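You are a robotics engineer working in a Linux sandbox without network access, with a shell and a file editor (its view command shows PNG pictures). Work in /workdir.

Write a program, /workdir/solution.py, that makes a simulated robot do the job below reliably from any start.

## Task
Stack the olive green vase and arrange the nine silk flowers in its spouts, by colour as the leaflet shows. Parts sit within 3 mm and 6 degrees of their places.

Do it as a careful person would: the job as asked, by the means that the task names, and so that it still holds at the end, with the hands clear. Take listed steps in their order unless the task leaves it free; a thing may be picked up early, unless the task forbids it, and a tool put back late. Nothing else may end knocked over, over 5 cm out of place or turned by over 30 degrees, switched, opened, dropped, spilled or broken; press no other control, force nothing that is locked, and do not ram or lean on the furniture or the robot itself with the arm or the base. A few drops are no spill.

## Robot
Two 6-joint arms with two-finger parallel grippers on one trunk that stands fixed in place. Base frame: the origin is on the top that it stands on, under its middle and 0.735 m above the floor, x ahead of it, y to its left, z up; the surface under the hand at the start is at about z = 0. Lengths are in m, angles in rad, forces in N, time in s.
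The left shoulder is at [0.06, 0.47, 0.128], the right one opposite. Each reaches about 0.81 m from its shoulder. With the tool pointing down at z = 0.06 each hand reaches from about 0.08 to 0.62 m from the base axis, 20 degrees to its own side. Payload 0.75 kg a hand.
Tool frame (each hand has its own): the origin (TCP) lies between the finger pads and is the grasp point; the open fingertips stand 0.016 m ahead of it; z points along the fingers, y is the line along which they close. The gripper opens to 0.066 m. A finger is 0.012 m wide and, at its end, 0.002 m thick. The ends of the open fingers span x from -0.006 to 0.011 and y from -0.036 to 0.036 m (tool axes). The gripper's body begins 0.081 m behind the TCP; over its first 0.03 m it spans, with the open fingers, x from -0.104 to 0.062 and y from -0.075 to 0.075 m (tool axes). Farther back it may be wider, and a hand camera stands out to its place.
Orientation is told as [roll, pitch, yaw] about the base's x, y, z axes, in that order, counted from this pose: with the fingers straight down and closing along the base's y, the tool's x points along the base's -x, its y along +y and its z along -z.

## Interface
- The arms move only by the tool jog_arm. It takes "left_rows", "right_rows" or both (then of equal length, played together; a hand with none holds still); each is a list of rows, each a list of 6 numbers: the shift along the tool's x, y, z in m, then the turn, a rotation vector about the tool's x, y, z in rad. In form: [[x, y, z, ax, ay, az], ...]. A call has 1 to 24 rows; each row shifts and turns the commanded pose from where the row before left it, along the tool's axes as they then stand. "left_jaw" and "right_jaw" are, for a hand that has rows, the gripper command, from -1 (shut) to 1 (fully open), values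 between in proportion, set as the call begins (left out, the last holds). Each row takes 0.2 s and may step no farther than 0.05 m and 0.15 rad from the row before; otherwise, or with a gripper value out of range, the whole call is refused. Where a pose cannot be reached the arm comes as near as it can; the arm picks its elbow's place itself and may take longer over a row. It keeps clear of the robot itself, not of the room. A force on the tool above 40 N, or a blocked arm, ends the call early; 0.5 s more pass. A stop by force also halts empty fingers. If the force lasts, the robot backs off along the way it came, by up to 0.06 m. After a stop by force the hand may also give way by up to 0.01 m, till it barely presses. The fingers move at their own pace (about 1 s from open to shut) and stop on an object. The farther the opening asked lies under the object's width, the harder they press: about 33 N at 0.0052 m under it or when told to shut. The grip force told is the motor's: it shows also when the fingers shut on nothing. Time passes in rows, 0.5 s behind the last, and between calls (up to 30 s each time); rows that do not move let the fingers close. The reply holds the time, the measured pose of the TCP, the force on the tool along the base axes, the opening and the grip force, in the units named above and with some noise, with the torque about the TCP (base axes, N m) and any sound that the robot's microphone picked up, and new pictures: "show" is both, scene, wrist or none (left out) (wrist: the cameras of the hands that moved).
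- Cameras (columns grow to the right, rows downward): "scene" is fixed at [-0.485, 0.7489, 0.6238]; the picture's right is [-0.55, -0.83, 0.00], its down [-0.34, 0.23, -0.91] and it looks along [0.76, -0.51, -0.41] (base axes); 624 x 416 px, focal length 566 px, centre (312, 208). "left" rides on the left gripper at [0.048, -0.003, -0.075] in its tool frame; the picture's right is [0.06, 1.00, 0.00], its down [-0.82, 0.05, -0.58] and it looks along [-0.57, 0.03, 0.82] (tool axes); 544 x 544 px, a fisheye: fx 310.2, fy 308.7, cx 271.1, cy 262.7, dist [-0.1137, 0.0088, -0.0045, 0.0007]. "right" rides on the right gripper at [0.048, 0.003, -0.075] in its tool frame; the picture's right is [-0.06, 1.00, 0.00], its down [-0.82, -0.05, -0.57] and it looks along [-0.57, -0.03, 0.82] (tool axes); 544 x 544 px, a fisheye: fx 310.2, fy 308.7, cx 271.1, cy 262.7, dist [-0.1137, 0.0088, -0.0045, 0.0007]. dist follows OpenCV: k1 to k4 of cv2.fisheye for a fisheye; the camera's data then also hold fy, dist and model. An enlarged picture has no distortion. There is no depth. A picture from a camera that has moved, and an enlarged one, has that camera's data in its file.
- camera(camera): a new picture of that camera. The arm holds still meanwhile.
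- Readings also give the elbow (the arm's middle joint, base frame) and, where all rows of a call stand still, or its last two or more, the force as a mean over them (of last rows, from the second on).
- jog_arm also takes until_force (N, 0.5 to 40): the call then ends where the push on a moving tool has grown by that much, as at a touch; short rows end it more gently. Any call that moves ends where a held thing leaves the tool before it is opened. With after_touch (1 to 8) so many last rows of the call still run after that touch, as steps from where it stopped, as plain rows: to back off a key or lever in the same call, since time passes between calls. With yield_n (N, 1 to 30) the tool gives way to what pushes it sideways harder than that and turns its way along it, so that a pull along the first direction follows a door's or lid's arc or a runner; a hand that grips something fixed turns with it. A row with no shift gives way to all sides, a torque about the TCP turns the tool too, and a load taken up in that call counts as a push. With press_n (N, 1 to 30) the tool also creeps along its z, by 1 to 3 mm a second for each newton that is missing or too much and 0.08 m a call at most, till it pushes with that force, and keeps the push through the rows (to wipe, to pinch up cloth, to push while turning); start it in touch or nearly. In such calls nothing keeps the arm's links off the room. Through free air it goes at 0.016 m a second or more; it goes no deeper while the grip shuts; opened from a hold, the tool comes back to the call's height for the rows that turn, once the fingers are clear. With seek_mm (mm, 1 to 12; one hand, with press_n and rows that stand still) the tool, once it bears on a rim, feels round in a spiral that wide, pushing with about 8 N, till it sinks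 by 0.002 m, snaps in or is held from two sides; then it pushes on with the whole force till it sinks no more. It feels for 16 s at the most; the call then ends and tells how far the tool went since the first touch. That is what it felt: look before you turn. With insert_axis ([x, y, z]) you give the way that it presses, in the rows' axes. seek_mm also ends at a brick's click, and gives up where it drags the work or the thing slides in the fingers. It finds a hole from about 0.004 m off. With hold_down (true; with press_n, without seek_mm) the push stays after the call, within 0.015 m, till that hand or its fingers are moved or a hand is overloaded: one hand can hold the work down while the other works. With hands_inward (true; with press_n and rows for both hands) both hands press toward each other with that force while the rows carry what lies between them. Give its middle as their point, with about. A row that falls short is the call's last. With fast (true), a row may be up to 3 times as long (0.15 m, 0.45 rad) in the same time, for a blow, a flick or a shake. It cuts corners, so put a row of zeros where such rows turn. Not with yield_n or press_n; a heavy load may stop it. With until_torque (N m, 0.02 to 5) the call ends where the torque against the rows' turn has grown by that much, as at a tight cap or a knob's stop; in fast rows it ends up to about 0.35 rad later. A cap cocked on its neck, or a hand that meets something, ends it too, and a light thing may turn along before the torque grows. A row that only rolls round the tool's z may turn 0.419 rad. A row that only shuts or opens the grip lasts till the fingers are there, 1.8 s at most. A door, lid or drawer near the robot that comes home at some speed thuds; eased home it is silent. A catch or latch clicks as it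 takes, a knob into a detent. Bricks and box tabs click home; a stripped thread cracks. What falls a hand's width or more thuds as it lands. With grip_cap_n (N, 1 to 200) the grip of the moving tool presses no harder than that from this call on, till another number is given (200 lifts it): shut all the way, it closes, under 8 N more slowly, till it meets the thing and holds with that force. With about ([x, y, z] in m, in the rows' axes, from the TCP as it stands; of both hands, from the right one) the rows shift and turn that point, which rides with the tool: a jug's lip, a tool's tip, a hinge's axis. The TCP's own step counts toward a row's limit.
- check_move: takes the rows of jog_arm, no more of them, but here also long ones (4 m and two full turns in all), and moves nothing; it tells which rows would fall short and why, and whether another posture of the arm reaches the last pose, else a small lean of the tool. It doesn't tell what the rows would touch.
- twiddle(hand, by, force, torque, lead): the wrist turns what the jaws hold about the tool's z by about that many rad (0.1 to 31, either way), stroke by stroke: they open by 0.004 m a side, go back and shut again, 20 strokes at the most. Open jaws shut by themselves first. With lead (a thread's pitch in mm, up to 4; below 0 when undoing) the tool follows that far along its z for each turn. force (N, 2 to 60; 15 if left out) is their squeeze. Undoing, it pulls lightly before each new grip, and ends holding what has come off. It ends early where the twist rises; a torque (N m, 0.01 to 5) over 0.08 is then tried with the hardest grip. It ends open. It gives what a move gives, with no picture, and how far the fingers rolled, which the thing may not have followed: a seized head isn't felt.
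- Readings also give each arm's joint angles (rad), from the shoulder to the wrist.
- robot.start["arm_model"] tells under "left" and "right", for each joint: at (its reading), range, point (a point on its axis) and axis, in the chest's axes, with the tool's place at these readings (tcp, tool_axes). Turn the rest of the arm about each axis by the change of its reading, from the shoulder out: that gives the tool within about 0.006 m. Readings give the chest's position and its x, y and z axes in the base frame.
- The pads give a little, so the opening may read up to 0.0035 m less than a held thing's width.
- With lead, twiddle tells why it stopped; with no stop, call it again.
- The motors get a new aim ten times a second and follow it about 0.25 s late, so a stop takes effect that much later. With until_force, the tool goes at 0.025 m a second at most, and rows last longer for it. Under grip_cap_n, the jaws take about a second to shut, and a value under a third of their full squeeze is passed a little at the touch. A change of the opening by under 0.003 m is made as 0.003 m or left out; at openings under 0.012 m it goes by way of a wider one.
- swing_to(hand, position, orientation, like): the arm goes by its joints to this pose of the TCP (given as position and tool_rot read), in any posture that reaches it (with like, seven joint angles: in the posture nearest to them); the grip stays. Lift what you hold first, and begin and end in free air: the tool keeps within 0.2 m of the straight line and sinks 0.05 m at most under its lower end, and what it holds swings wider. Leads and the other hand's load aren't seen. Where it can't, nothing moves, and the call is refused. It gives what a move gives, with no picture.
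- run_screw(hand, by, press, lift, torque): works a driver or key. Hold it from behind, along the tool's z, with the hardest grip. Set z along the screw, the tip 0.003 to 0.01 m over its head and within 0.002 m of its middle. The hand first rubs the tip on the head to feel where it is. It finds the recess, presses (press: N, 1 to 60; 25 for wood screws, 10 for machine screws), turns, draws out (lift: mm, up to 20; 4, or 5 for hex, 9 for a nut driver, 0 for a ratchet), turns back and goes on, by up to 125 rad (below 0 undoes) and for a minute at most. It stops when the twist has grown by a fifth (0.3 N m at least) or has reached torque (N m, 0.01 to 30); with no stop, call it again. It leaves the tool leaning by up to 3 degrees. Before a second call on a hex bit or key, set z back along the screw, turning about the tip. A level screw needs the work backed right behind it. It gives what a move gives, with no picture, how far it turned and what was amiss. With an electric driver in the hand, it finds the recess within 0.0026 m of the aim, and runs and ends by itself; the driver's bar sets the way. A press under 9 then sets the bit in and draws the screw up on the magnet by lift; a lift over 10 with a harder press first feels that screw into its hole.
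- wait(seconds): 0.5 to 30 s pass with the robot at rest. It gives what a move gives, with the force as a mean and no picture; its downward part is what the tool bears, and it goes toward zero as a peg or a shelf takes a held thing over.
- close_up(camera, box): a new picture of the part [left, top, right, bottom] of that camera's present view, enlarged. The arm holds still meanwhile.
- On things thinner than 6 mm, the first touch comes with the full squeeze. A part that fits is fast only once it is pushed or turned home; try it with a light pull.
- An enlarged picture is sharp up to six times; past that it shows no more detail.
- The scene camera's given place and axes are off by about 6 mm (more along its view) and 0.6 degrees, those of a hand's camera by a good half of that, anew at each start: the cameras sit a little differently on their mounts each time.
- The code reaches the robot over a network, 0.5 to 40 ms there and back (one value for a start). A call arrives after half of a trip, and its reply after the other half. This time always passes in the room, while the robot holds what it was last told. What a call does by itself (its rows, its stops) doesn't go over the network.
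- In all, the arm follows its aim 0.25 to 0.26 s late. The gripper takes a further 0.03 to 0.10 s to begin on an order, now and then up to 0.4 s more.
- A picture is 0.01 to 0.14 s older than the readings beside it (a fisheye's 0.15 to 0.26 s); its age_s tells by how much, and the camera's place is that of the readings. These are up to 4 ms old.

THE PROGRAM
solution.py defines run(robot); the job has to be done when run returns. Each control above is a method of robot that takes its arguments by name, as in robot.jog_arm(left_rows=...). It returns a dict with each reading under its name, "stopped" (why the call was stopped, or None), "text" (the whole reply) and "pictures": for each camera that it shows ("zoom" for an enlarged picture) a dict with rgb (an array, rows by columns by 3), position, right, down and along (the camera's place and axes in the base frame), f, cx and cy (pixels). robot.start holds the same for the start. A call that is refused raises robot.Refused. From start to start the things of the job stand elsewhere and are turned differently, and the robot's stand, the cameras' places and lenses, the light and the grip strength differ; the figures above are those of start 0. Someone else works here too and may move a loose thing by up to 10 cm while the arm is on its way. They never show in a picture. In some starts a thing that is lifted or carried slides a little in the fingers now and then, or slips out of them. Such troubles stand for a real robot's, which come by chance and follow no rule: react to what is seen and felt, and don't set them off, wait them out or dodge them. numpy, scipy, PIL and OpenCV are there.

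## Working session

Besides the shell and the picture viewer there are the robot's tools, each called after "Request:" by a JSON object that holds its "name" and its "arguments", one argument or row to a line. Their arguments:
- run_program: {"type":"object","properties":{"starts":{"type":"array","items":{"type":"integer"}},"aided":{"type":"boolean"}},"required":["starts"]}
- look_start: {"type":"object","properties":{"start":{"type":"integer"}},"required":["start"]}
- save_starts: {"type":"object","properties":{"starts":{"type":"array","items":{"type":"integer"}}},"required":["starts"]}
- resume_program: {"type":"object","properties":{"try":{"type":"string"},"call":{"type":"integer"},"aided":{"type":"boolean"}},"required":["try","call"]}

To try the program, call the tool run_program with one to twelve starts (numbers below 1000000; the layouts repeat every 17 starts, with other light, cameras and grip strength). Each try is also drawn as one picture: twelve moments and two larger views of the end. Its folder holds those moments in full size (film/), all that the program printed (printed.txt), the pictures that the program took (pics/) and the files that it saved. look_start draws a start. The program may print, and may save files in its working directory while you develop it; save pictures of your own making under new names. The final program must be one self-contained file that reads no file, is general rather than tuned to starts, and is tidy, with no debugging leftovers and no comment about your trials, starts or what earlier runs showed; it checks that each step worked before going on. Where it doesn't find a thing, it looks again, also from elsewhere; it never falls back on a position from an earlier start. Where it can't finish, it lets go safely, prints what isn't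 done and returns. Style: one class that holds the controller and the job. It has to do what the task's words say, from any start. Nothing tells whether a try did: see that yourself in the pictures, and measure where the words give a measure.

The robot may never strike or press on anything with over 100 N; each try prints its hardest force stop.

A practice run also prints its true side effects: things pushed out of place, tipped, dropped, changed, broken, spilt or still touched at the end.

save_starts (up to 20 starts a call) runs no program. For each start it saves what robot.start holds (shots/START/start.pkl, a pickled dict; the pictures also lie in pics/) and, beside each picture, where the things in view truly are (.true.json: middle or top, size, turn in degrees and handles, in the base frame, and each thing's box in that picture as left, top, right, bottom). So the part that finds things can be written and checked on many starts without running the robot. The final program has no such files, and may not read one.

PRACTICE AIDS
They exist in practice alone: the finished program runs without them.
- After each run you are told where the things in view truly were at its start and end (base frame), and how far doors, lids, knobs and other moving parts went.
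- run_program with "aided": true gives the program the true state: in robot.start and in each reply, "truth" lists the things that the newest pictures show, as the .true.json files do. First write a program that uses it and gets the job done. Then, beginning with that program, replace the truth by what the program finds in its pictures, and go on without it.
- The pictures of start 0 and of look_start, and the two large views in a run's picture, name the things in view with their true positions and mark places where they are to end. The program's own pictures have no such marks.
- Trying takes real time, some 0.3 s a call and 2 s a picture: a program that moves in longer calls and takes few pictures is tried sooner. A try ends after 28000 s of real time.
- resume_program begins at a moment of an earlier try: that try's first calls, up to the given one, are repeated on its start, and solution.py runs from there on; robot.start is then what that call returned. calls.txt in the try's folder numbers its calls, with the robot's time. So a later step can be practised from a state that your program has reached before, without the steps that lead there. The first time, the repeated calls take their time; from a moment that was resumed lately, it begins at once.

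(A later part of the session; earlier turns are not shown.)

```bash
cd /workdir && cat src/d_vision.py
```

```text
# ---------------------------------------------------------------- pictures

def lens_of(picture):
    return Record(f=np.array([picture['f'], picture.get('fy', picture['f'])], float),
                  centre=np.array([picture['cx'], picture['cy']], float) - 0.5,
                  dist=picture['dist'] if picture.get('model') == 'fisheye' else None,
                  size=np.array(picture['rgb'].shape[1::-1]))


def camera_of(picture):
    axes = np.stack([picture['right'], picture['down'], picture['along']], axis=1)
    return pose(picture['position'], Rotation.from_matrix(axes).as_matrix())


def bend(lens, angle):
    return angle * np.polyval(np.r_[lens.dist[::-1], 1], angle ** 2)


def project(lens, points):
    """Pixels of points that are given in the camera's frame."""
    points = np.asarray(points, float)
    if lens.dist is None:
        scale = 1 / np.maximum(points[..., 2], 1e-4)
    else:
        radius = length(points[..., :2]) + 1e-12
        scale = bend(lens, np.minimum(np.arctan2(radius, points[..., 2]), 1.5)) / radius
    return lens.centre + lens.f * points[..., :2] * scale[..., None]


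def rays(lens, pixels):
    """Unit directions of pixels in the camera's frame."""
    flat = (np.asarray(pixels, float) - lens.centre) / lens.f
    if lens.dist is not None:
        radius = length(flat) + 1e-12
        table = np.linspace(0, 1.4, 300)
        flat = flat * (np.tan(np.interp(radius, bend(lens, table), table)) / radius)[..., None]
    return unit(np.concatenate([flat, np.ones_like(flat[..., :1])], axis=-1))


def in_picture(lens, pixels, margin=3):
    inside = ((pixels > margin) & (pixels < lens.size - 1 - margin)).all(-1)
    if lens.dist is not None:
        inside &= length(pixels - lens.centre) < 0.94 * lens.f[0] - margin
    return inside


def pick(image, pixels):
    """An image's values at an (n, m, 2) array of pixels."""
    pixels = pixels.astype(np.float32)
    return cv2.remap(image, pixels[..., 0], pixels[..., 1], cv2.INTER_LINEAR,
                     borderMode=cv2.BORDER_REPLICATE)


def view_of(picture):
    """A picture made ready for edge finding: layers of brightness and of greenness."""
    rgb = picture['rgb']
    soft = np.log(cv2.GaussianBlur(rgb.astype(np.float32), (0, 0), 0.8) + 8)
    green = soft @ np.float32([-1.0, 1.35, -0.35])
    bright = np.sqrt(np.exp(soft) @ np.float32([0.35, 0.45, 0.2])) / 5
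    return Record(rgb=rgb, lens=lens_of(picture), camera=camera_of(picture), soft=soft,
                  layers=np.dstack([bright, green]))


def outline(lens, body, frame, screens=(), spacing=5.0):
    """Points on the edges of a body that the camera can see.

    frame is the body's pose in the camera's frame; screens are (shape, pose) pairs of
    other things that may hide it.
    """
    eye = inverse(frame)[:3, 3]
    a, b = body.points[body.edges[:, 0]], body.points[body.edges[:, 1]]
    sides = body.normals[body.faces]
    front = np.einsum('ijk,ik->ij', sides, unit(eye - a))
    drawn = np.isin(body.kinds, ('mouth', 'hole'))
    contour = (front[:, 0] > 0) != (front[:, 1] > 0)
    crease = (front.min(1) > 0) & ((sides[:, 0] * sides[:, 1]).sum(1) < 0.5)
    index = np.flatnonzero(np.where(drawn, front[:, 1] > 0.3, contour | crease))
    span = length(project(lens, carry(frame, a[index])) - project(lens, carry(frame, b[index])))
    count = np.floor(np.minimum(span, 900) / spacing + index * 0.618 % 1).astype(int)
    share = (np.arange(count.sum()) - np.repeat(count.cumsum() - count, count) + 0.5)
    share /= np.repeat(count, count)
    index = np.repeat(index, count)
    points = a[index] + share[:, None] * (b - a)[index]
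    tangent = unit((b - a)[index])
    outward = unit(np.cross(tangent, points - eye))
    lean = np.where(drawn[index, None], sides[index, 0], sides[index].sum(1))
    outward *= np.sign((outward * lean).sum(1))[:, None]
    seen = carry(frame, points)
    keep = (seen[:, 2] > 0.01) & in_picture(lens, project(lens, seen))
    keep &= ~crosses(body, eye, points + 0.25 * MM * unit(sides[index].sum(1)))
    behind = eye + 3 * (points + 0.7 * MM * outward - eye)
    free = contour[index] & ~crosses(body, eye, behind)
    for screen, place in screens:
        into = inverse(place) @ frame
        keep &= ~crosses(screen, carry(into, eye), carry(into, points + 0.25 * MM * outward))
        free &= ~crosses(screen, carry(into, eye), carry(into, behind))
    kinds = body.kinds[index]
    green = (free & np.isin(kinds, ('green', 'smooth'))) | (kinds == 'mouth')
    return Record(points=points[keep], tangent=tangent[keep], outward=outward[keep],
                  green=green[keep], edge=index[keep], share=share[keep])


def on_picture(lens, edge, frame):
    """Pixels and outward pixel normals of outline points."""
    pixels = project(lens, carry(frame, edge.points))
    along = unit(project(lens, carry(frame, edge.points + 1e-4 * edge.tangent)) - pixels)
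    away = project(lens, carry(frame, edge.points + 1e-4 * edge.outward)) - pixels
    normal = along[:, ::-1] * [1, -1]
    return pixels, normal * np.sign((normal * away).sum(1))[:, None]


def edge_strength(slope, green):
    """How much outward slopes of the two layers look like edges, from 0 to 1."""
    bright, colour = np.abs(slope[..., 0]), -slope[..., 1]
    falling = np.maximum(colour, 0)
    strength = np.where(green, falling + np.minimum(0.5 * bright, 2 * falling),
                        np.hypot(bright, 0.4 * colour))
    return strength


def find_edges(view, pixels, normal, green, reach):
    """How far out along each normal the picture's edge lies, and how clear it is."""
    steps = np.arange(-int(reach) - 2, int(reach) + 3, dtype=float)
    line = pixels[:, None] + steps[:, None] * normal[:, None]
    side = normal[:, None, ::-1] * [1.5, -1.5]
    profile = sum(pick(view.layers, line + k * side) for k in (-1, 0, 1)) / 3
    strength = edge_strength((profile[:, 2:] - profile[:, :-2]) / 2, green[:, None])
    middle = strength[:, 1:-1]
    peak = (middle >= strength[:, :-2]) & (middle > strength[:, 2:])
    worth = peak * middle / (middle + 0.04) * np.exp(-0.5 * (steps[2:-2] / (0.7 * reach)) ** 2)
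    best = worth.argmax(1)
    left, top, right = (strength[np.arange(len(best)), best + k] for k in range(3))
    fine = 0.5 * (left - right) / np.minimum(left - 2 * top + right, -1e-9)
    clear = (worth.max(1) > 0) * top ** 2 / (top ** 2 + 0.025 ** 2)
    return steps[best + 2] + np.clip(fine, -0.5, 0.5), clear


def best_shift(view, pixels, normal, green, reach, step=2):
    """The shift in pixels at which an outline lies best on the picture's edges, and its score."""
    if not hasattr(view, 'slopes'):
        soft = cv2.GaussianBlur(view.layers, (0, 0), 1.3)
        view.slopes = np.dstack([cv2.Sobel(soft, -1, 1, 0), cv2.Sobel(soft, -1, 0, 1)]) / 8
    grid = np.arange(-(int(reach) // step), int(reach) // step + 1) * step
    shifts = np.stack(np.meshgrid(grid, grid), axis=-1).reshape(-1, 2)
    few = slice(None, None, max(1, len(pixels) // 150))
    slopes = pick(view.slopes, pixels[few, None] + shifts)
    x, y = (normal[few, k, None, None].astype(np.float32) for k in (0, 1))
    across = edge_strength(slopes[..., :2] * x + slopes[..., 2:] * y, green[few, None])
    along = length(slopes[..., :2] * y - slopes[..., 2:] * x)
    score = (across / (across + 2 * along + 0.025)).mean(0)
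    best = (score * (1 - 0.1 * (length(shifts) / max(reach, 1)) ** 2)).argmax()
    return shifts[best], score[best]


def pixel_rates(lens, points, normal, frame):
    """How outline points move along their normals with a twist of the body's frame."""
    base = project(lens, carry(frame, points))
    return np.stack([((project(lens, carry(nudge(frame, step), points)) - base) * normal).sum(1)
                     for step in np.eye(6) * 1e-5], axis=1) / 1e-5


def track(view, body, frame, stiffness, screens=(), search=0, reaches=(9, 6, 4, 3, 2.5)):
    """Fit a body's pose in the camera's frame to the picture.

    stiffness is the inverse covariance of the given pose, as a twist along its own axes.
    The result tells the pose, the share of the outline that was found, and how firmly the
    picture fixes the pose.
    """
    lens, given = view.lens, frame
    fit = Record(frame=frame, match=0.0, count=0, firmness=np.zeros((6, 6)))
    for stage, reach in enumerate(reaches):
        edge = outline(lens, body, frame, screens)
        if len(edge.points) < 12:
            return fit
        if search and not stage:
            pixels, normal = on_picture(lens, edge, frame)
            shift, _ = best_shift(view, pixels, normal, edge.green, search)
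            rates = pixel_rates(lens, edge.points, normal, frame)
            frame = nudge(frame, np.linalg.solve(rates.T @ rates / 100 + stiffness,
                                                 rates.T @ (normal @ shift) / 100))
        for _ in range(2):
            pixels, normal = on_picture(lens, edge, frame)
            gap, clear = find_edges(view, pixels, normal, edge.green, reach)
            rates = pixel_rates(lens, edge.points, normal, frame)
            drift, step, scale = twist_between(given, frame), np.zeros(6), 0.3 * reach
            for _ in range(4):
                weight = clear / (1 + ((gap - rates @ step) / scale) ** 2) ** 2 / (8 * scale ** 2)
                firmness = rates.T @ (rates * weight[:, None])
                step = np.linalg.solve(firmness + stiffness,
                                       rates.T @ (weight * gap) - stiffness @ drift)
            frame = nudge(frame, step)
    found = (np.abs(gap - rates @ step) < 1.5) & (clear > 0.25)
    return Record(frame=frame, match=found.mean(), count=len(found), firmness=firmness)


def stiffness_of(*spread, pivot=0.0):
    """The stiffness for spreads in mm (three) and in degrees (three) about a point on the z axis."""
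    lever = np.eye(6)
    lever[0, 4], lever[1, 3] = pivot, -pivot
    return lever.T @ np.diag(1 / (np.array(spread) * np.repeat([MM, DEG], 3)) ** 2) @ lever


# ---------------------------------------------------------------- first sight of things

MAP_CELL = 2 * MM
MAP_GRID = np.stack(np.meshgrid(np.arange(0.0, 0.66, MAP_CELL), np.arange(-0.54, 0.54, MAP_CELL),
                                indexing='ij'), axis=-1)


def colour_map(view, height):
    """The picture's log colours laid out on a level plane at a height, and where it has any."""
    points = carry(inverse(view.camera), np.dstack([MAP_GRID, np.full(MAP_GRID.shape[:2], height)]))
    pixels = project(view.lens, points)
    steep = unit(carry(view.camera, points) - view.camera[:3, 3])[..., 2] < -0.42
    return pick(view.soft, pixels), in_picture(view.lens, pixels) & (points[..., 2] > 0.02) & steep


def mean_within(layer, radius):
    """For each cell of a map, the mean over a disc around it."""
    cells = np.arange(-int(radius / MAP_CELL), int(radius / MAP_CELL) + 1) * MAP_CELL
    disc = (np.hypot(*np.meshgrid(cells, cells)) <= radius).astype(np.float32)
    return cv2.filter2D(layer.astype(np.float32), -1, disc / disc.sum())


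def ring_of(layer, radius):
    """For each cell of a map, twelve values on a circle around it, in rising order."""
    angle = np.arange(12) * np.pi / 6
    steps = np.round(np.c_[np.cos(angle), np.sin(angle)] * radius / MAP_CELL).astype(int)
    return np.sort([np.roll(layer, step, axis=(0, 1)) for step in steps], axis=0)


def peaks(score, least, apart, most=12):
    """The places of a map's highest points, with their scores."""
    score, found = score.copy(), []
    while len(found) < most and score.max() >= least:
        place = MAP_GRID[np.unravel_index(score.argmax(), score.shape)]
        found.append((place, score.max()))
        score[length(MAP_GRID - place) < apart] = -1
    return found


def flower_heads(view, height):
    """(colour, place) of what looks like a flower's head at a height.

    A marigold is a disc that is yellower than what lies around it; a daisy is a yellow dot
    in a ring of bright and pale petals.
    """
    colours, seen = colour_map(view, height)
    yellow = mean_within(colours @ np.float32([0.65, 0.35, -1]), 3 * MM)
    bright = mean_within(colours[..., 0], 3 * MM)
    seen = mean_within(seen, 14 * MM) > 0.99
    petals, around = ring_of(yellow, 13 * MM), ring_of(yellow, 31 * MM)
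    lit = seen & (ring_of(bright, 13 * MM)[2] > 4.0)
    marigold = lit * (petals[1] > 0.7) * (petals[1] - around[7])
    daisy = lit * (petals[8] < 0.35) * (yellow - petals[10])
    heads = [('white', place) for place, _ in peaks(daisy, 0.45, 35 * MM)]
    for place, _ in peaks(mean_within(marigold, 7 * MM), 0.25, 35 * MM):
        red, green, _ = np.median(colours[length(MAP_GRID - place) < 17 * MM], axis=0)
        if red > green - 0.1:
            heads.append(('orange' if red - green > 0.42 else 'yellow', place))
    return heads


def green_places(view, height, radius):
    """Middles of the green patches of a view, taken to lie at a height."""
    colours, seen = colour_map(view, height)
    red, green, blue = np.moveaxis(colours, -1, 0)
    mask = seen & (0.35 * (green - blue) - red + green > 0.1) & ((green < 4.9) | (green > red))
    return [place for place, _ in peaks(mean_within(mask, radius), 0.35, 1.4 * radius, 60)]


def hidden(screens, eye, point):
    return any(crosses(screen, carry(inverse(place), eye), carry(inverse(place), [point]))[0]
               for screen, place in screens)


def upright(place, yaw=0.0, height=BOARD_TOP):
    return pose([place[0], place[1], height], turn(UP * yaw))


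def yaw_of(frame):
    return np.arctan2(frame[1, 0], frame[0, 0])


def best_fit(view, body, guesses, stiffness, screens=(), reach=20 * MM, keep=2):
    """The best fit of a body among guessed poses in the base frame, or None.

    reach is how far the guesses may be off across the line of sight.
    """
    into = inverse(view.camera)
    screens = [(screen, into @ place) for screen, place in screens]
    ranked = []
    for guess in guesses:
        frame = into @ guess
        edge = outline(view.lens, body, frame, screens)
        if len(edge.points) >= 12:
            pixels, normal = on_picture(view.lens, edge, frame)
            search = min(view.lens.f[0] * reach / np.median(carry(frame, edge.points)[:, 2]), 90)
            step = 2 if search < 50 else 3
            ranked.append((best_shift(view, pixels, normal, edge.green, search, step)[1],
                           frame, search))
    ranked.sort(key=lambda entry: -entry[0])
    fits = [track(view, body, frame, stiffness, screens, search)
            for _, frame, search in ranked[:keep]]
    if not fits:
        return None
    fit = max(fits, key=lambda fit: fit.match)
    fit.place = view.camera @ fit.frame
    return fit
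```

```bash
cd /workdir && cat src/e_ctrl.py src/f_see.py
```

```text
# ---------------------------------------------------------------- the controller and the job

# How far each joint's command runs ahead of the joint, by friction, before the joint moves.
JOINT_PLAY = np.array([3, 18, 8, 4, 5, 3]) * 1e-3
# How far each joint's true angle may lie from its reading.
OFFSET_SPREAD = np.array([1.0, 0.7, 0.7, 3.0, 1.0, 3.0]) * DEG
FULL_OPENING = 66 * MM
GRIP = 20
TOOL_DOWN = np.diag([-1.0, 1.0, -1.0])


class Florist:
    """Stacks the vase and arranges the flowers, steering by the hands' cameras."""

    class Setback(Exception):
        """A step did not work out and has to be tried anew."""

    def __init__(self, robot):
        self.robot = robot
        self.arms = [self.new_arm(robot.start, name) for name in ('left', 'right')]
        self.read(robot.start)
        for arm in self.arms:
            arm.command = arm.angles.copy()
            arm.aim = tool_at(arm.chain, arm.angles)
            arm.mount = inverse(arm.aim) @ camera_of(robot.start['pictures'][arm.name])
        self.base = self.tier = self.neck = None
        self.flowers, self.holders, self.slots = [], [], []

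    @staticmethod
    def new_arm(start, name):
        return Record(name=name, chain=chain_of(start, name), offset=np.zeros(6), load=None,
                      lens=lens_of(start['pictures'][name]), side=1 if name == 'left' else -1,
                      play=np.array([-JOINT_PLAY, JOINT_PLAY]))

    # ------------------------------------------------------------ readings and motion

    def read(self, reply):
        """Take in a reply; the finer reading of the tool's pose sharpens the joint angles."""
        self.stopped = reply.get('stopped')
        for arm in self.arms:
            angles = np.array(reply[arm.name + '_joint angles'])[arm.chain.real]
            told = Rotation.from_euler('xyz', reply[arm.name + '_tool_rot']).as_matrix() @ TOOL_DOWN
            tool = tool_at(arm.chain, angles)
            miss = np.r_[reply[arm.name + '_position'] - tool[:3, 3],
                         turn_vector(told @ tool[:3, :3].T), np.zeros(6)]
            rates = np.vstack([jacobian(arm.chain, angles, tool[:3, 3]), np.eye(6)])
            weight = np.repeat([1 / 0.1, 1 / 0.5, 1 / 0.8], [3, 3, 6])
            arm.angles = angles + np.linalg.lstsq(rates * weight[:, None], miss * weight)[0]
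            arm.opening = reply[arm.name + '_opening']
            arm.grip = reply[arm.name + '_grasp_force']

    @staticmethod
    def posture(arm):
        """The true joint angles, as well as they are known."""
        return arm.angles + arm.offset

    def tool(self, arm):
        return tool_at(arm.chain, self.posture(arm))

    def send(self, arm, commands, opening=None, **options):
        """Play joint commands as rows; a stop raises a setback."""
        rows, aim = [], arm.aim
        for start, end in zip([arm.command, *commands], commands):
            whole = twist_between(aim, tool_at(arm.chain, end))
            count = int(max(length(whole[:3]) / 0.042, length(whole[3:]) / 0.13)) + 1
            for target in tool_at(arm.chain, np.linspace(start, end, count + 1)[1:]):
                rows.append(twist_between(aim, target).tolist())
                aim = target
        if opening is not None:
            options[arm.name + '_jaw'] = float(np.clip(2 * opening / FULL_OPENING - 1, -1, 1))
        size = -(-len(rows) // -(-len(rows) // 24))
        for first in range(0, len(rows), size):
            self.read(self.robot.jog_arm(**{arm.name + '_rows': rows[first:first + size]}, **options))
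            if self.stopped:
                arm.command = arm.angles.copy()
                arm.aim = tool_at(arm.chain, arm.angles)
                raise self.Setback(f'the {arm.name} arm was stopped: {self.stopped}')
        arm.command, arm.aim = np.array(commands[-1]), aim

    def follow(self, arm, postures, learn=0.6, **options):
        """Move through postures, leading each joint by its play, and learn that play."""
        path = np.vstack([arm.angles, np.array(postures) - arm.offset])
        push, heading, mark, commands = arm.command - arm.angles, np.zeros(6), path[0], []
        for here, there in zip(path, path[1:]):
            ahead = np.where(np.abs(there - mark) > 0.6e-3, there - mark, path[-1] - mark)
            moves = np.abs(ahead) > 0.6e-3
            heading = np.where(moves, np.sign(ahead), heading)
            mark = np.where(np.abs(there - mark) > 0.6e-3, there, mark)
            wanted = np.where(moves, np.where(heading > 0, arm.play[1], arm.play[0]), push)
            if not commands and np.abs(wanted - push).max() > 6e-3:
                commands.append(here + push + 0.85 * (wanted - push))
            push = wanted
            commands.append(np.where(heading == 0, arm.command, there + push))
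        self.send(arm, commands + commands[-1:], **options)
        miss = np.clip(path[-1] - arm.angles, -0.01, 0.01) * learn * (heading != 0)
        arm.play += miss * np.where([heading < 0, heading > 0], 1.0, 0.4)
        arm.play = np.clip(arm.play, [-2.2 * JOINT_PLAY - 0.008, -0.008 + 0.3 * JOINT_PLAY],
                           [0.008 - 0.3 * JOINT_PLAY, 2.2 * JOINT_PLAY + 0.008])

    def line(self, arm, start, end, step):
        """The postures along a straight way of the tool, or None if it is out of reach."""
        whole = twist_between(start, end)
        count = int(max(length(whole[:3]) / step, length(whole[3:]) / (6 * step))) + 1
        postures = [solve_arm(arm.chain, nudge(start, whole * k / count))
                    for k in range(1, count + 1)]
        return None if any(posture is None for posture in postures) else np.array(postures)

    def glide(self, arm, target, step=5 * MM, point=(0, 0, 0), within=None, **options):
        """Move the tool along a straight line; with within, trim till a point of it is there."""
        postures = self.line(arm, self.tool(arm), target, step)
        if postures is None or np.abs(postures[0] - self.posture(arm)).max() > 0.5:
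            raise self.Setback(f'the {arm.name} arm cannot reach its aim')
        self.follow(arm, postures, **options)
        for _ in range(4 if within else 0):
            posture = self.posture(arm)
            here = carry(self.tool(arm), point)
            miss = carry(target, point) - here
            if length(miss) < within:
                break
            posture[:3] += np.linalg.solve(jacobian(arm.chain, posture, here)[:3, :3], miss)
            self.follow(arm, [posture])

    def set_jaws(self, arm, opening, rows=2, **options):
        self.send(arm, [arm.command] * rows, opening, **options)

    # ------------------------------------------------------------ keeping clear

    def things(self):
        return [thing for thing in (self.base, self.tier, self.neck, *self.flowers) if thing]

    def arm_beads(self, arm, postures, opening, load=None):
        """Centres and radii of balls that cover an arm and its load, for a stack of postures."""
        links = link_frames(arm.chain, postures)
        hand = hand_beads(opening)
        if load:
            hand = np.vstack([hand, balls_at(load.frame, load.part)])
        shoulder, elbow, wrist = arm.chain.points[[1, 2, 4]] / MM
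        groups = [(links[:, 5] @ arm.chain.tool, hand), (links[:, 2], beads(elbow, wrist, 38, 8)),
                  (links[:, 1], beads(shoulder, elbow, 50, 6))]
        centres = [balls[:, :3] @ frames[:, :3, :3].transpose(0, 2, 1) + frames[:, None, :3, 3]
                   for frames, balls in groups]
        return np.concatenate(centres, axis=1), np.hstack([balls[:, 3] for _, balls in groups])

    def obstacles(self, arm, ignore=(), other_arm=True):
        held = [other.load.thing for other in self.arms if other.load]
        balls = [STAND] + [balls_at(thing.frame, thing.part) for thing in self.things() + self.holders
                           if not any(thing is other for other in (*ignore, *held))]
        for other in self.arms:
            if other is not arm and other_arm:
                centres, radii = self.arm_beads(other, [self.posture(other)], other.opening, other.load)
                balls.append(np.c_[centres[0], radii + 15 * MM])
        return np.vstack(balls)

    def clearance(self, arm, postures, obstacles, opening, load=None):
        """The least gap in each posture to obstacles, the table and what stands behind the kit."""
        centres, radii = self.arm_beads(arm, postures, opening, load)
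        gaps = []
        for balls in centres:
            apart = (balls ** 2).sum(1)[:, None] + (obstacles[:, :3] ** 2).sum(1)
            apart = np.sqrt(np.maximum(apart - 2 * balls @ obstacles[:, :3].T, 0))
            gaps.append((apart - obstacles[:, 3] - radii[:, None]).min())
        gaps = np.minimum(gaps, (centres[..., 2] - radii).min(1) - BOARD_TOP)
        if self.holders:
            ahead = turn(UP * self.board_yaw())[:, 0]
            edge = max(holder.frame[:3, 3] @ ahead for holder in self.holders) + 0.10
            free = np.maximum(edge - centres @ ahead, centres[..., 2] - 0.28) - radii
            gaps = np.minimum(gaps, free.min(1))
        return gaps

    def board_yaw(self):
        """The turn of the board, told by the square holders on it."""
        return np.angle(sum(np.exp(4j * yaw_of(holder.frame)) for holder in self.holders)) / 4

    @staticmethod
    def ease(arm, postures):
        """How far postures keep from the joints' limits, a straight elbow and a straight wrist."""
        postures = np.atleast_2d(postures)
        low, high = arm.chain.limits.T
        return np.minimum(np.minimum(postures - low, high - postures).min(1) - 0.1,
                          np.minimum(postures[:, 4] - 0.3, postures[:, 2] - 0.55)).min()

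    @staticmethod
    def spread_out(arm, corners, step):
        """Postures along straight stretches in joint space, about a step of the hand apart."""
        reach = np.array([0.5, 0.5, 0.4, 0.25, 0.25, 0.2])
        return np.vstack([np.linspace(a, b, int(length((b - a) * reach) / step) + 2)[1:]
                          for a, b in zip(corners, corners[1:])])

    def raised(self, arm, posture):
        """A posture and others with the hand lifted and drawn toward the shoulder."""
        tool = tool_at(arm.chain, posture)
        home = unit((arm.chain.points[1] - tool[:3, 3]) * [1, 1, 0])
        moves = [UP * lift + home * back + tool[:3, 2] * -out for lift, back, out in
                 ((0.07, 0, 0), (0.14, 0, 0), (0.02, 0, 0.07), (0.1, 0, 0.06), (0.21, 0.05, 0))]
        found = [solve_arm(arm.chain, shifted(tool, move)) for move in moves]
        return [posture] + [other for other in found if other is not None
                            and self.ease(arm, other) > -0.12 and np.abs(other - posture).max() < 1.6]

    def route(self, arm, goal, opening):
        """The corners of a short way to a posture that keeps clear of everything, or None."""
        start, obstacles = self.posture(arm), self.obstacles(arm)
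        ends = self.clearance(arm, [start, goal], obstacles, opening, arm.load)
        checked = {}

        def free(a, b):
            key = (a.tobytes(), b.tobytes())
            if key not in checked:
                postures = self.spread_out(arm, [a, b], 12 * MM)
                places = tool_at(arm.chain, postures)[:, :3, 3]
                needed = np.full(len(postures), 25 * MM)
                for end, gap in zip((start, goal), ends):
                    away = length(places - tool_at(arm.chain, end)[:3, 3])
                    needed = np.minimum(needed, min(gap, 15 * MM) - 2 * MM + 0.12 * away)
                checked[key] = (self.clearance(arm, postures, obstacles, opening, arm.load)
                                >= needed).all()
            return checked[key]

        high = solve_arm(arm.chain, pose([0.22, arm.side * 0.24, 0.35], axes_along(
            [0.4, -0.5 * arm.side, -0.75], -UP)))
        ways = [[start, first, *middle, last, goal] for first in self.raised(arm, start)
                for last in self.raised(arm, goal) for middle in ([], [high])]
        ways = [[a for a, b in zip(way, way[1:] + [None]) if a is not b] for way in ways]
        ways.sort(key=lambda way: len(self.spread_out(arm, way, 10 * MM)))
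        return next((way for way in ways if all(free(a, b) for a, b in zip(way, way[1:]))), None)

    def travel(self, arm, target, opening=None):
        """Go to a tool pose by a clear way, with the other arm out of it."""
        goal = solve_arm(arm.chain, target)
        if goal is None:
            raise self.Setback(f'the {arm.name} arm cannot reach its aim')
        way = self.route(arm, goal, max(arm.opening, opening or 0))
        if way is None:
            raise self.Setback(f'the {arm.name} arm finds no clear way')
        postures = self.spread_out(arm, way, 2 * MM)
        share = np.linspace(0, 1, len(postures) // 14 + 4)[1:]
        share = 0.45 * share + 0.55 * share ** 2 * (3 - 2 * share)
        self.follow(arm, postures[np.round(share * (len(postures) - 1)).astype(int)],
                    learn=0.3, opening=opening)
        if np.abs(self.posture(arm) - goal).max() > 0.12:
            raise self.Setback(f'the {arm.name} arm did not arrive')

    @staticmethod
    def rest_pose(arm):
        return pose([0.24, arm.side * 0.33, 0.3], axes_along([0.3, -0.25 * arm.side, -1], -UP))

    def strayed(self, arm):
        return length(self.tool(arm)[:3, 3] - self.rest_pose(arm)[:3, 3])

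    def make_room(self, arm=None):
        """Send every arm but this one to its place of rest."""
        for other in self.arms:
            if other is not arm and self.strayed(other) > 30 * MM:
                self.travel(other, self.rest_pose(other))

    # ------------------------------------------------------------ looking

    def camera(self, arm):
        return self.tool(arm) @ arm.mount

    def look(self, arm, points=None, margin=16):
        """A picture from a hand, enlarged around points of the base frame if any are given."""
        if points is None:
            picture = self.robot.camera(camera=arm.name)['pictures'][arm.name]
        else:
            seen = carry(inverse(self.camera(arm)), points)
            pixels = project(arm.lens, seen[unit(seen)[:, 2] > min(0.62, unit(seen)[:, 2].max() - 0.1)])
            low = np.clip(pixels.min(0) - margin, 8, arm.lens.size - 108)
            high = np.clip(pixels.max(0) + margin, low + 100, arm.lens.size - 8)
            box = [int(value) for value in (*low, *high)]
            picture = self.robot.close_up(camera=arm.name, box=box)['pictures']['zoom']
        view = view_of(picture)
        view.camera, view.arm, view.angles = self.camera(arm), arm, arm.angles.copy()
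        view.opening = arm.opening
        return view

    def screens(self, view, ignore=()):
        """What may hide things in a view, as (shape, pose in the base frame) pairs."""
        held = [arm.load.thing for arm in self.arms if arm.load]
        found = [(thing.part.shape, thing.frame) for thing in self.things()
                 if not any(thing is other for other in (*ignore, *held))]
        if view.arm:
            tool, load = view.camera @ inverse(view.arm.mount), view.arm.load
            found.append((fingers(view.opening, whole=True), tool))
            if load and not any(load.thing is other for other in ignore):
                found.append((load.part.shape, tool @ load.frame))
        return found

    def viewpoint(self, arm, target, swing, dip, distance):
        """The tool pose that shows a point between and ahead of the fingers.

        The line of sight is swung from the shoulder's direction and dips by these degrees.
        """
        level = turn(UP * swing * DEG) @ unit((target - arm.chain.points[1]) * [1, 1, 0])
        sight = level * np.cos(dip * DEG) - UP * np.sin(dip * DEG)
        axes = axes_along(sight, -UP) @ turn([0, 0.3, 0])
        return pose(target - sight * distance - axes @ arm.mount[:3, 3], axes)

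    def go_and_see(self, arm, target, swing, dip, distance):
        """Bring a hand's camera to a viewpoint above the kit; False if it cannot get there."""
        tool = self.viewpoint(arm, np.asarray(target, float), swing, dip, distance)
        posture = solve_arm(arm.chain, tool)
        if posture is None or self.ease(arm, posture) < 0 or tool[2, 3] < 0.18:
            return False
        self.make_room(arm)
        if self.clearance(arm, [posture], self.obstacles(arm), FULL_OPENING, arm.load)[0] < 20 * MM:
            return False
        try:
            self.travel(arm, tool)
        except self.Setback:
            return False
        return True

    def fit_camera(self, arm):
        """Find where the camera sits on its hand from the sight of the fingertips."""
        tips = carry(self.tool(arm), [[x, y, 0.016] for x in (0.016, -0.02) for y in (-0.05, 0.05)])
        view = self.look(arm, tips)
        guesses = [shifted(inverse(arm.mount), UP * depth * MM) for depth in (-8, -4, 0, 4, 8)]
        fit = max((track(view, fingers(arm.opening), guess, stiffness_of(5, 5, 5, 0.1, 0.1, 0.1),
                         search=45, reaches=(14, 9, 6, 4, 3, 2.5)) for guess in guesses),
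                  key=lambda fit: fit.match)
        if fit.match > getattr(arm, 'mount_match', 0):
            arm.mount, arm.mount_match = inverse(fit.frame), fit.match

    def find_part(self, view, part, slack=1.0):
        """Search a view for a part of the vase standing on the board; its pose or None."""
        size = np.abs(part.shape.points[:, :2]).max()
        height, screens = BOARD_TOP + part.middle, self.screens(view)
        places = [place for place in green_places(view, height, 0.7 * size)
                  if all(length(place - thing.frame[:2, 3]) > thing.part.width + part.width
                         for thing in self.things())
                  and not hidden(screens, view.camera[:3, 3], np.r_[place, height])]
        yaws = np.arange(0, 90, 15) * DEG
        tilt = 1 + 2 * slack
        stiffness = stiffness_of(25, 25, 3 + 9 * slack, tilt, tilt, 10)
        fit = best_fit(view, part.standing,
                       [upright(place, yaw) for place in places[:8] for yaw in yaws],
                       stiffness, screens, reach=25 * MM, keep=4)
        if not fit or fit.match < 0.55:
            return None
        view = self.look(view.arm, carry(fit.place, part.standing.points), margin=20)
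        fit = best_fit(view, part.standing, self.turned(fit.place, (0, -8, 8)), stiffness,
                       self.screens(view), reach=8 * MM)
        if fit and fit.match > 0.68 and fit.count > 60:
            return upright(fit.place[:3, 3], yaw_of(fit.place))

    def sweep(self):
        """Look over the work area from ever more viewpoints, giving a view from each."""
        rounds = [((0.29, 0.12, 0, 72), (0.33, 0.25, -30, 66)),
                  ((0.22, 0.2, 10, 62), (0.38, 0.22, 15, 62), (0.2, 0.1, -20, 80)),
                  ((0.3, 0.1, -45, 58), (0.3, 0.1, 45, 58), (0.42, 0.0, 0, 62), (0.3, 0.38, -20, 75))]
        for viewpoints in rounds:
            for arm in sorted(self.arms, key=lambda arm: -self.strayed(arm)):
                for x, y, swing, dip in viewpoints:
                    if self.go_and_see(arm, [x, arm.side * y, 0.05], -arm.side * swing, dip, 0.33):
                        yield self.look(arm)

    def calibrate(self):
        """Find the base, view it from many postures, and fit the joints' offsets to that."""
        for arm in self.arms:
            self.fit_camera(arm)
        found = (self.find_part(view, BASE) for view in self.sweep())
        frame = next((frame for frame in found if frame is not None), None)
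        if frame is None:
            raise self.Setback('the vase base was not found')
        self.base = self.new_thing(BASE, frame)
        sightings = []
        for arm in sorted(self.arms, key=lambda arm: -self.strayed(arm)):
            for swing, dip in ((0, 62), (-50, 42), (-15, 36), (25, 38), (55, 52)):
                middle = carry(self.base.frame, UP * BASE.middle)
                if not self.go_and_see(arm, middle, arm.side * swing, dip, 0.265):
                    continue
                if arm.mount_match < 0.9:
                    self.fit_camera(arm)
                view = self.look(arm, carry(self.base.frame, BASE.shape.points), margin=28)
                fit = best_fit(view, BASE.shape, self.turned(self.base.frame, (0, -6, 6)),
                               stiffness_of(15, 15, 12, 3, 3, 5), self.screens(view, [self.base]),
                               reach=35 * MM)
                if fit and fit.match > 0.65:
                    sightings.append((arm, view.angles, fit.frame))
                    self.fit_offsets(sightings)
        if min(sum(seen[0] is arm for seen in sightings) for arm in self.arms) < 2:
            raise self.Setback('the vase base was not seen well enough')

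    @staticmethod
    def turned(frame, degrees):
        return [spun(frame, angle) for angle in degrees]

    def fit_offsets(self, sightings):
        """Fit the joints' offsets and the base's place to all sightings of the base."""
        def misses(values):
            base = upright(values[12:14], values[15], values[14])
            out = [values[:12] / np.tile(OFFSET_SPREAD, 2), [(values[14] - BOARD_TOP) / MM]]
            for arm, angles, frame in sightings:
                offset = values[:6] if arm is self.arms[0] else values[6:12]
                out.append(twist_between(tool_at(arm.chain, angles + offset),
                                         base @ inverse(arm.mount @ frame))
                           / np.repeat([1.5 * MM, 0.5 * DEG], 3))
            return np.hstack(out)

        start = np.r_[self.arms[0].offset, self.arms[1].offset, self.base.frame[:3, 3],
                      yaw_of(self.base.frame)]
        values = least_squares(misses, start, loss='soft_l1', f_scale=2, x_scale=0.01, ftol=1e-4).x
        self.arms[0].offset, self.arms[1].offset = values[:6], values[6:12]
        self.base.frame = upright(values[12:14], values[15])

    def new_thing(self, part, frame, colour=None):
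        """A thing found as it is laid out; once it is set into the vase it has a slot."""
        holder = part.holder and Record(part=part.holder, frame=frame)
        self.holders += [holder] if holder else []
        return Record(part=part, frame=frame, colour=colour, holder=holder, slot=None, quality=0.0)

    @staticmethod
    def relocate(thing, frame):
        thing.frame = frame
        if thing.holder:
            thing.holder.frame = frame

    def note_flowers(self, view):
        """Add the flowers in a view whose heads stand on stems in holders, or place them better."""
        for colour, place in flower_heads(view, BOARD_TOP + HEAD_HEIGHT):
            steepness = unit(view.camera[:3, 3] - np.r_[place, BOARD_TOP + HEAD_HEIGHT])[2]
            known = [thing for thing in self.things() if length(thing.frame[:2, 3] - place) < 35 * MM]
            if steepness < 0.54 or any(thing.slot or thing.colour != colour for thing in known):
                continue
            fit = best_fit(view, FLOWER.standing, [upright(place, yaw * DEG) for yaw in range(0, 90, 10)],
                           stiffness_of(6, 6, 1.5, 0.4, 0.4, 8), self.screens(view, known),
                           reach=9 * MM, keep=3)
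            if not fit or fit.match < 0.72 or fit.count < 19:
                continue
            frame = upright(fit.place[:3, 3], yaw_of(fit.place))
            if not known:
                known = [self.new_thing(FLOWER, frame, colour)]
                self.flowers += known
            quality = fit.match ** 2 * fit.count * steepness
            if quality > known[0].quality:
                known[0].quality = quality
                self.relocate(known[0], frame)

    def survey(self):
        """Find the tier, the neck and the nine flowers."""
        for view in self.sweep():
            self.note_flowers(view)
            for name, part in (('tier', TIER), ('neck', NECK)):
                frame = None if getattr(self, name) else self.find_part(view, part, slack=0)
                if frame is not None:
                    setattr(self, name, self.new_thing(part, frame))
            if self.tier and self.neck and len(self.flowers) >= 9:
                return
```

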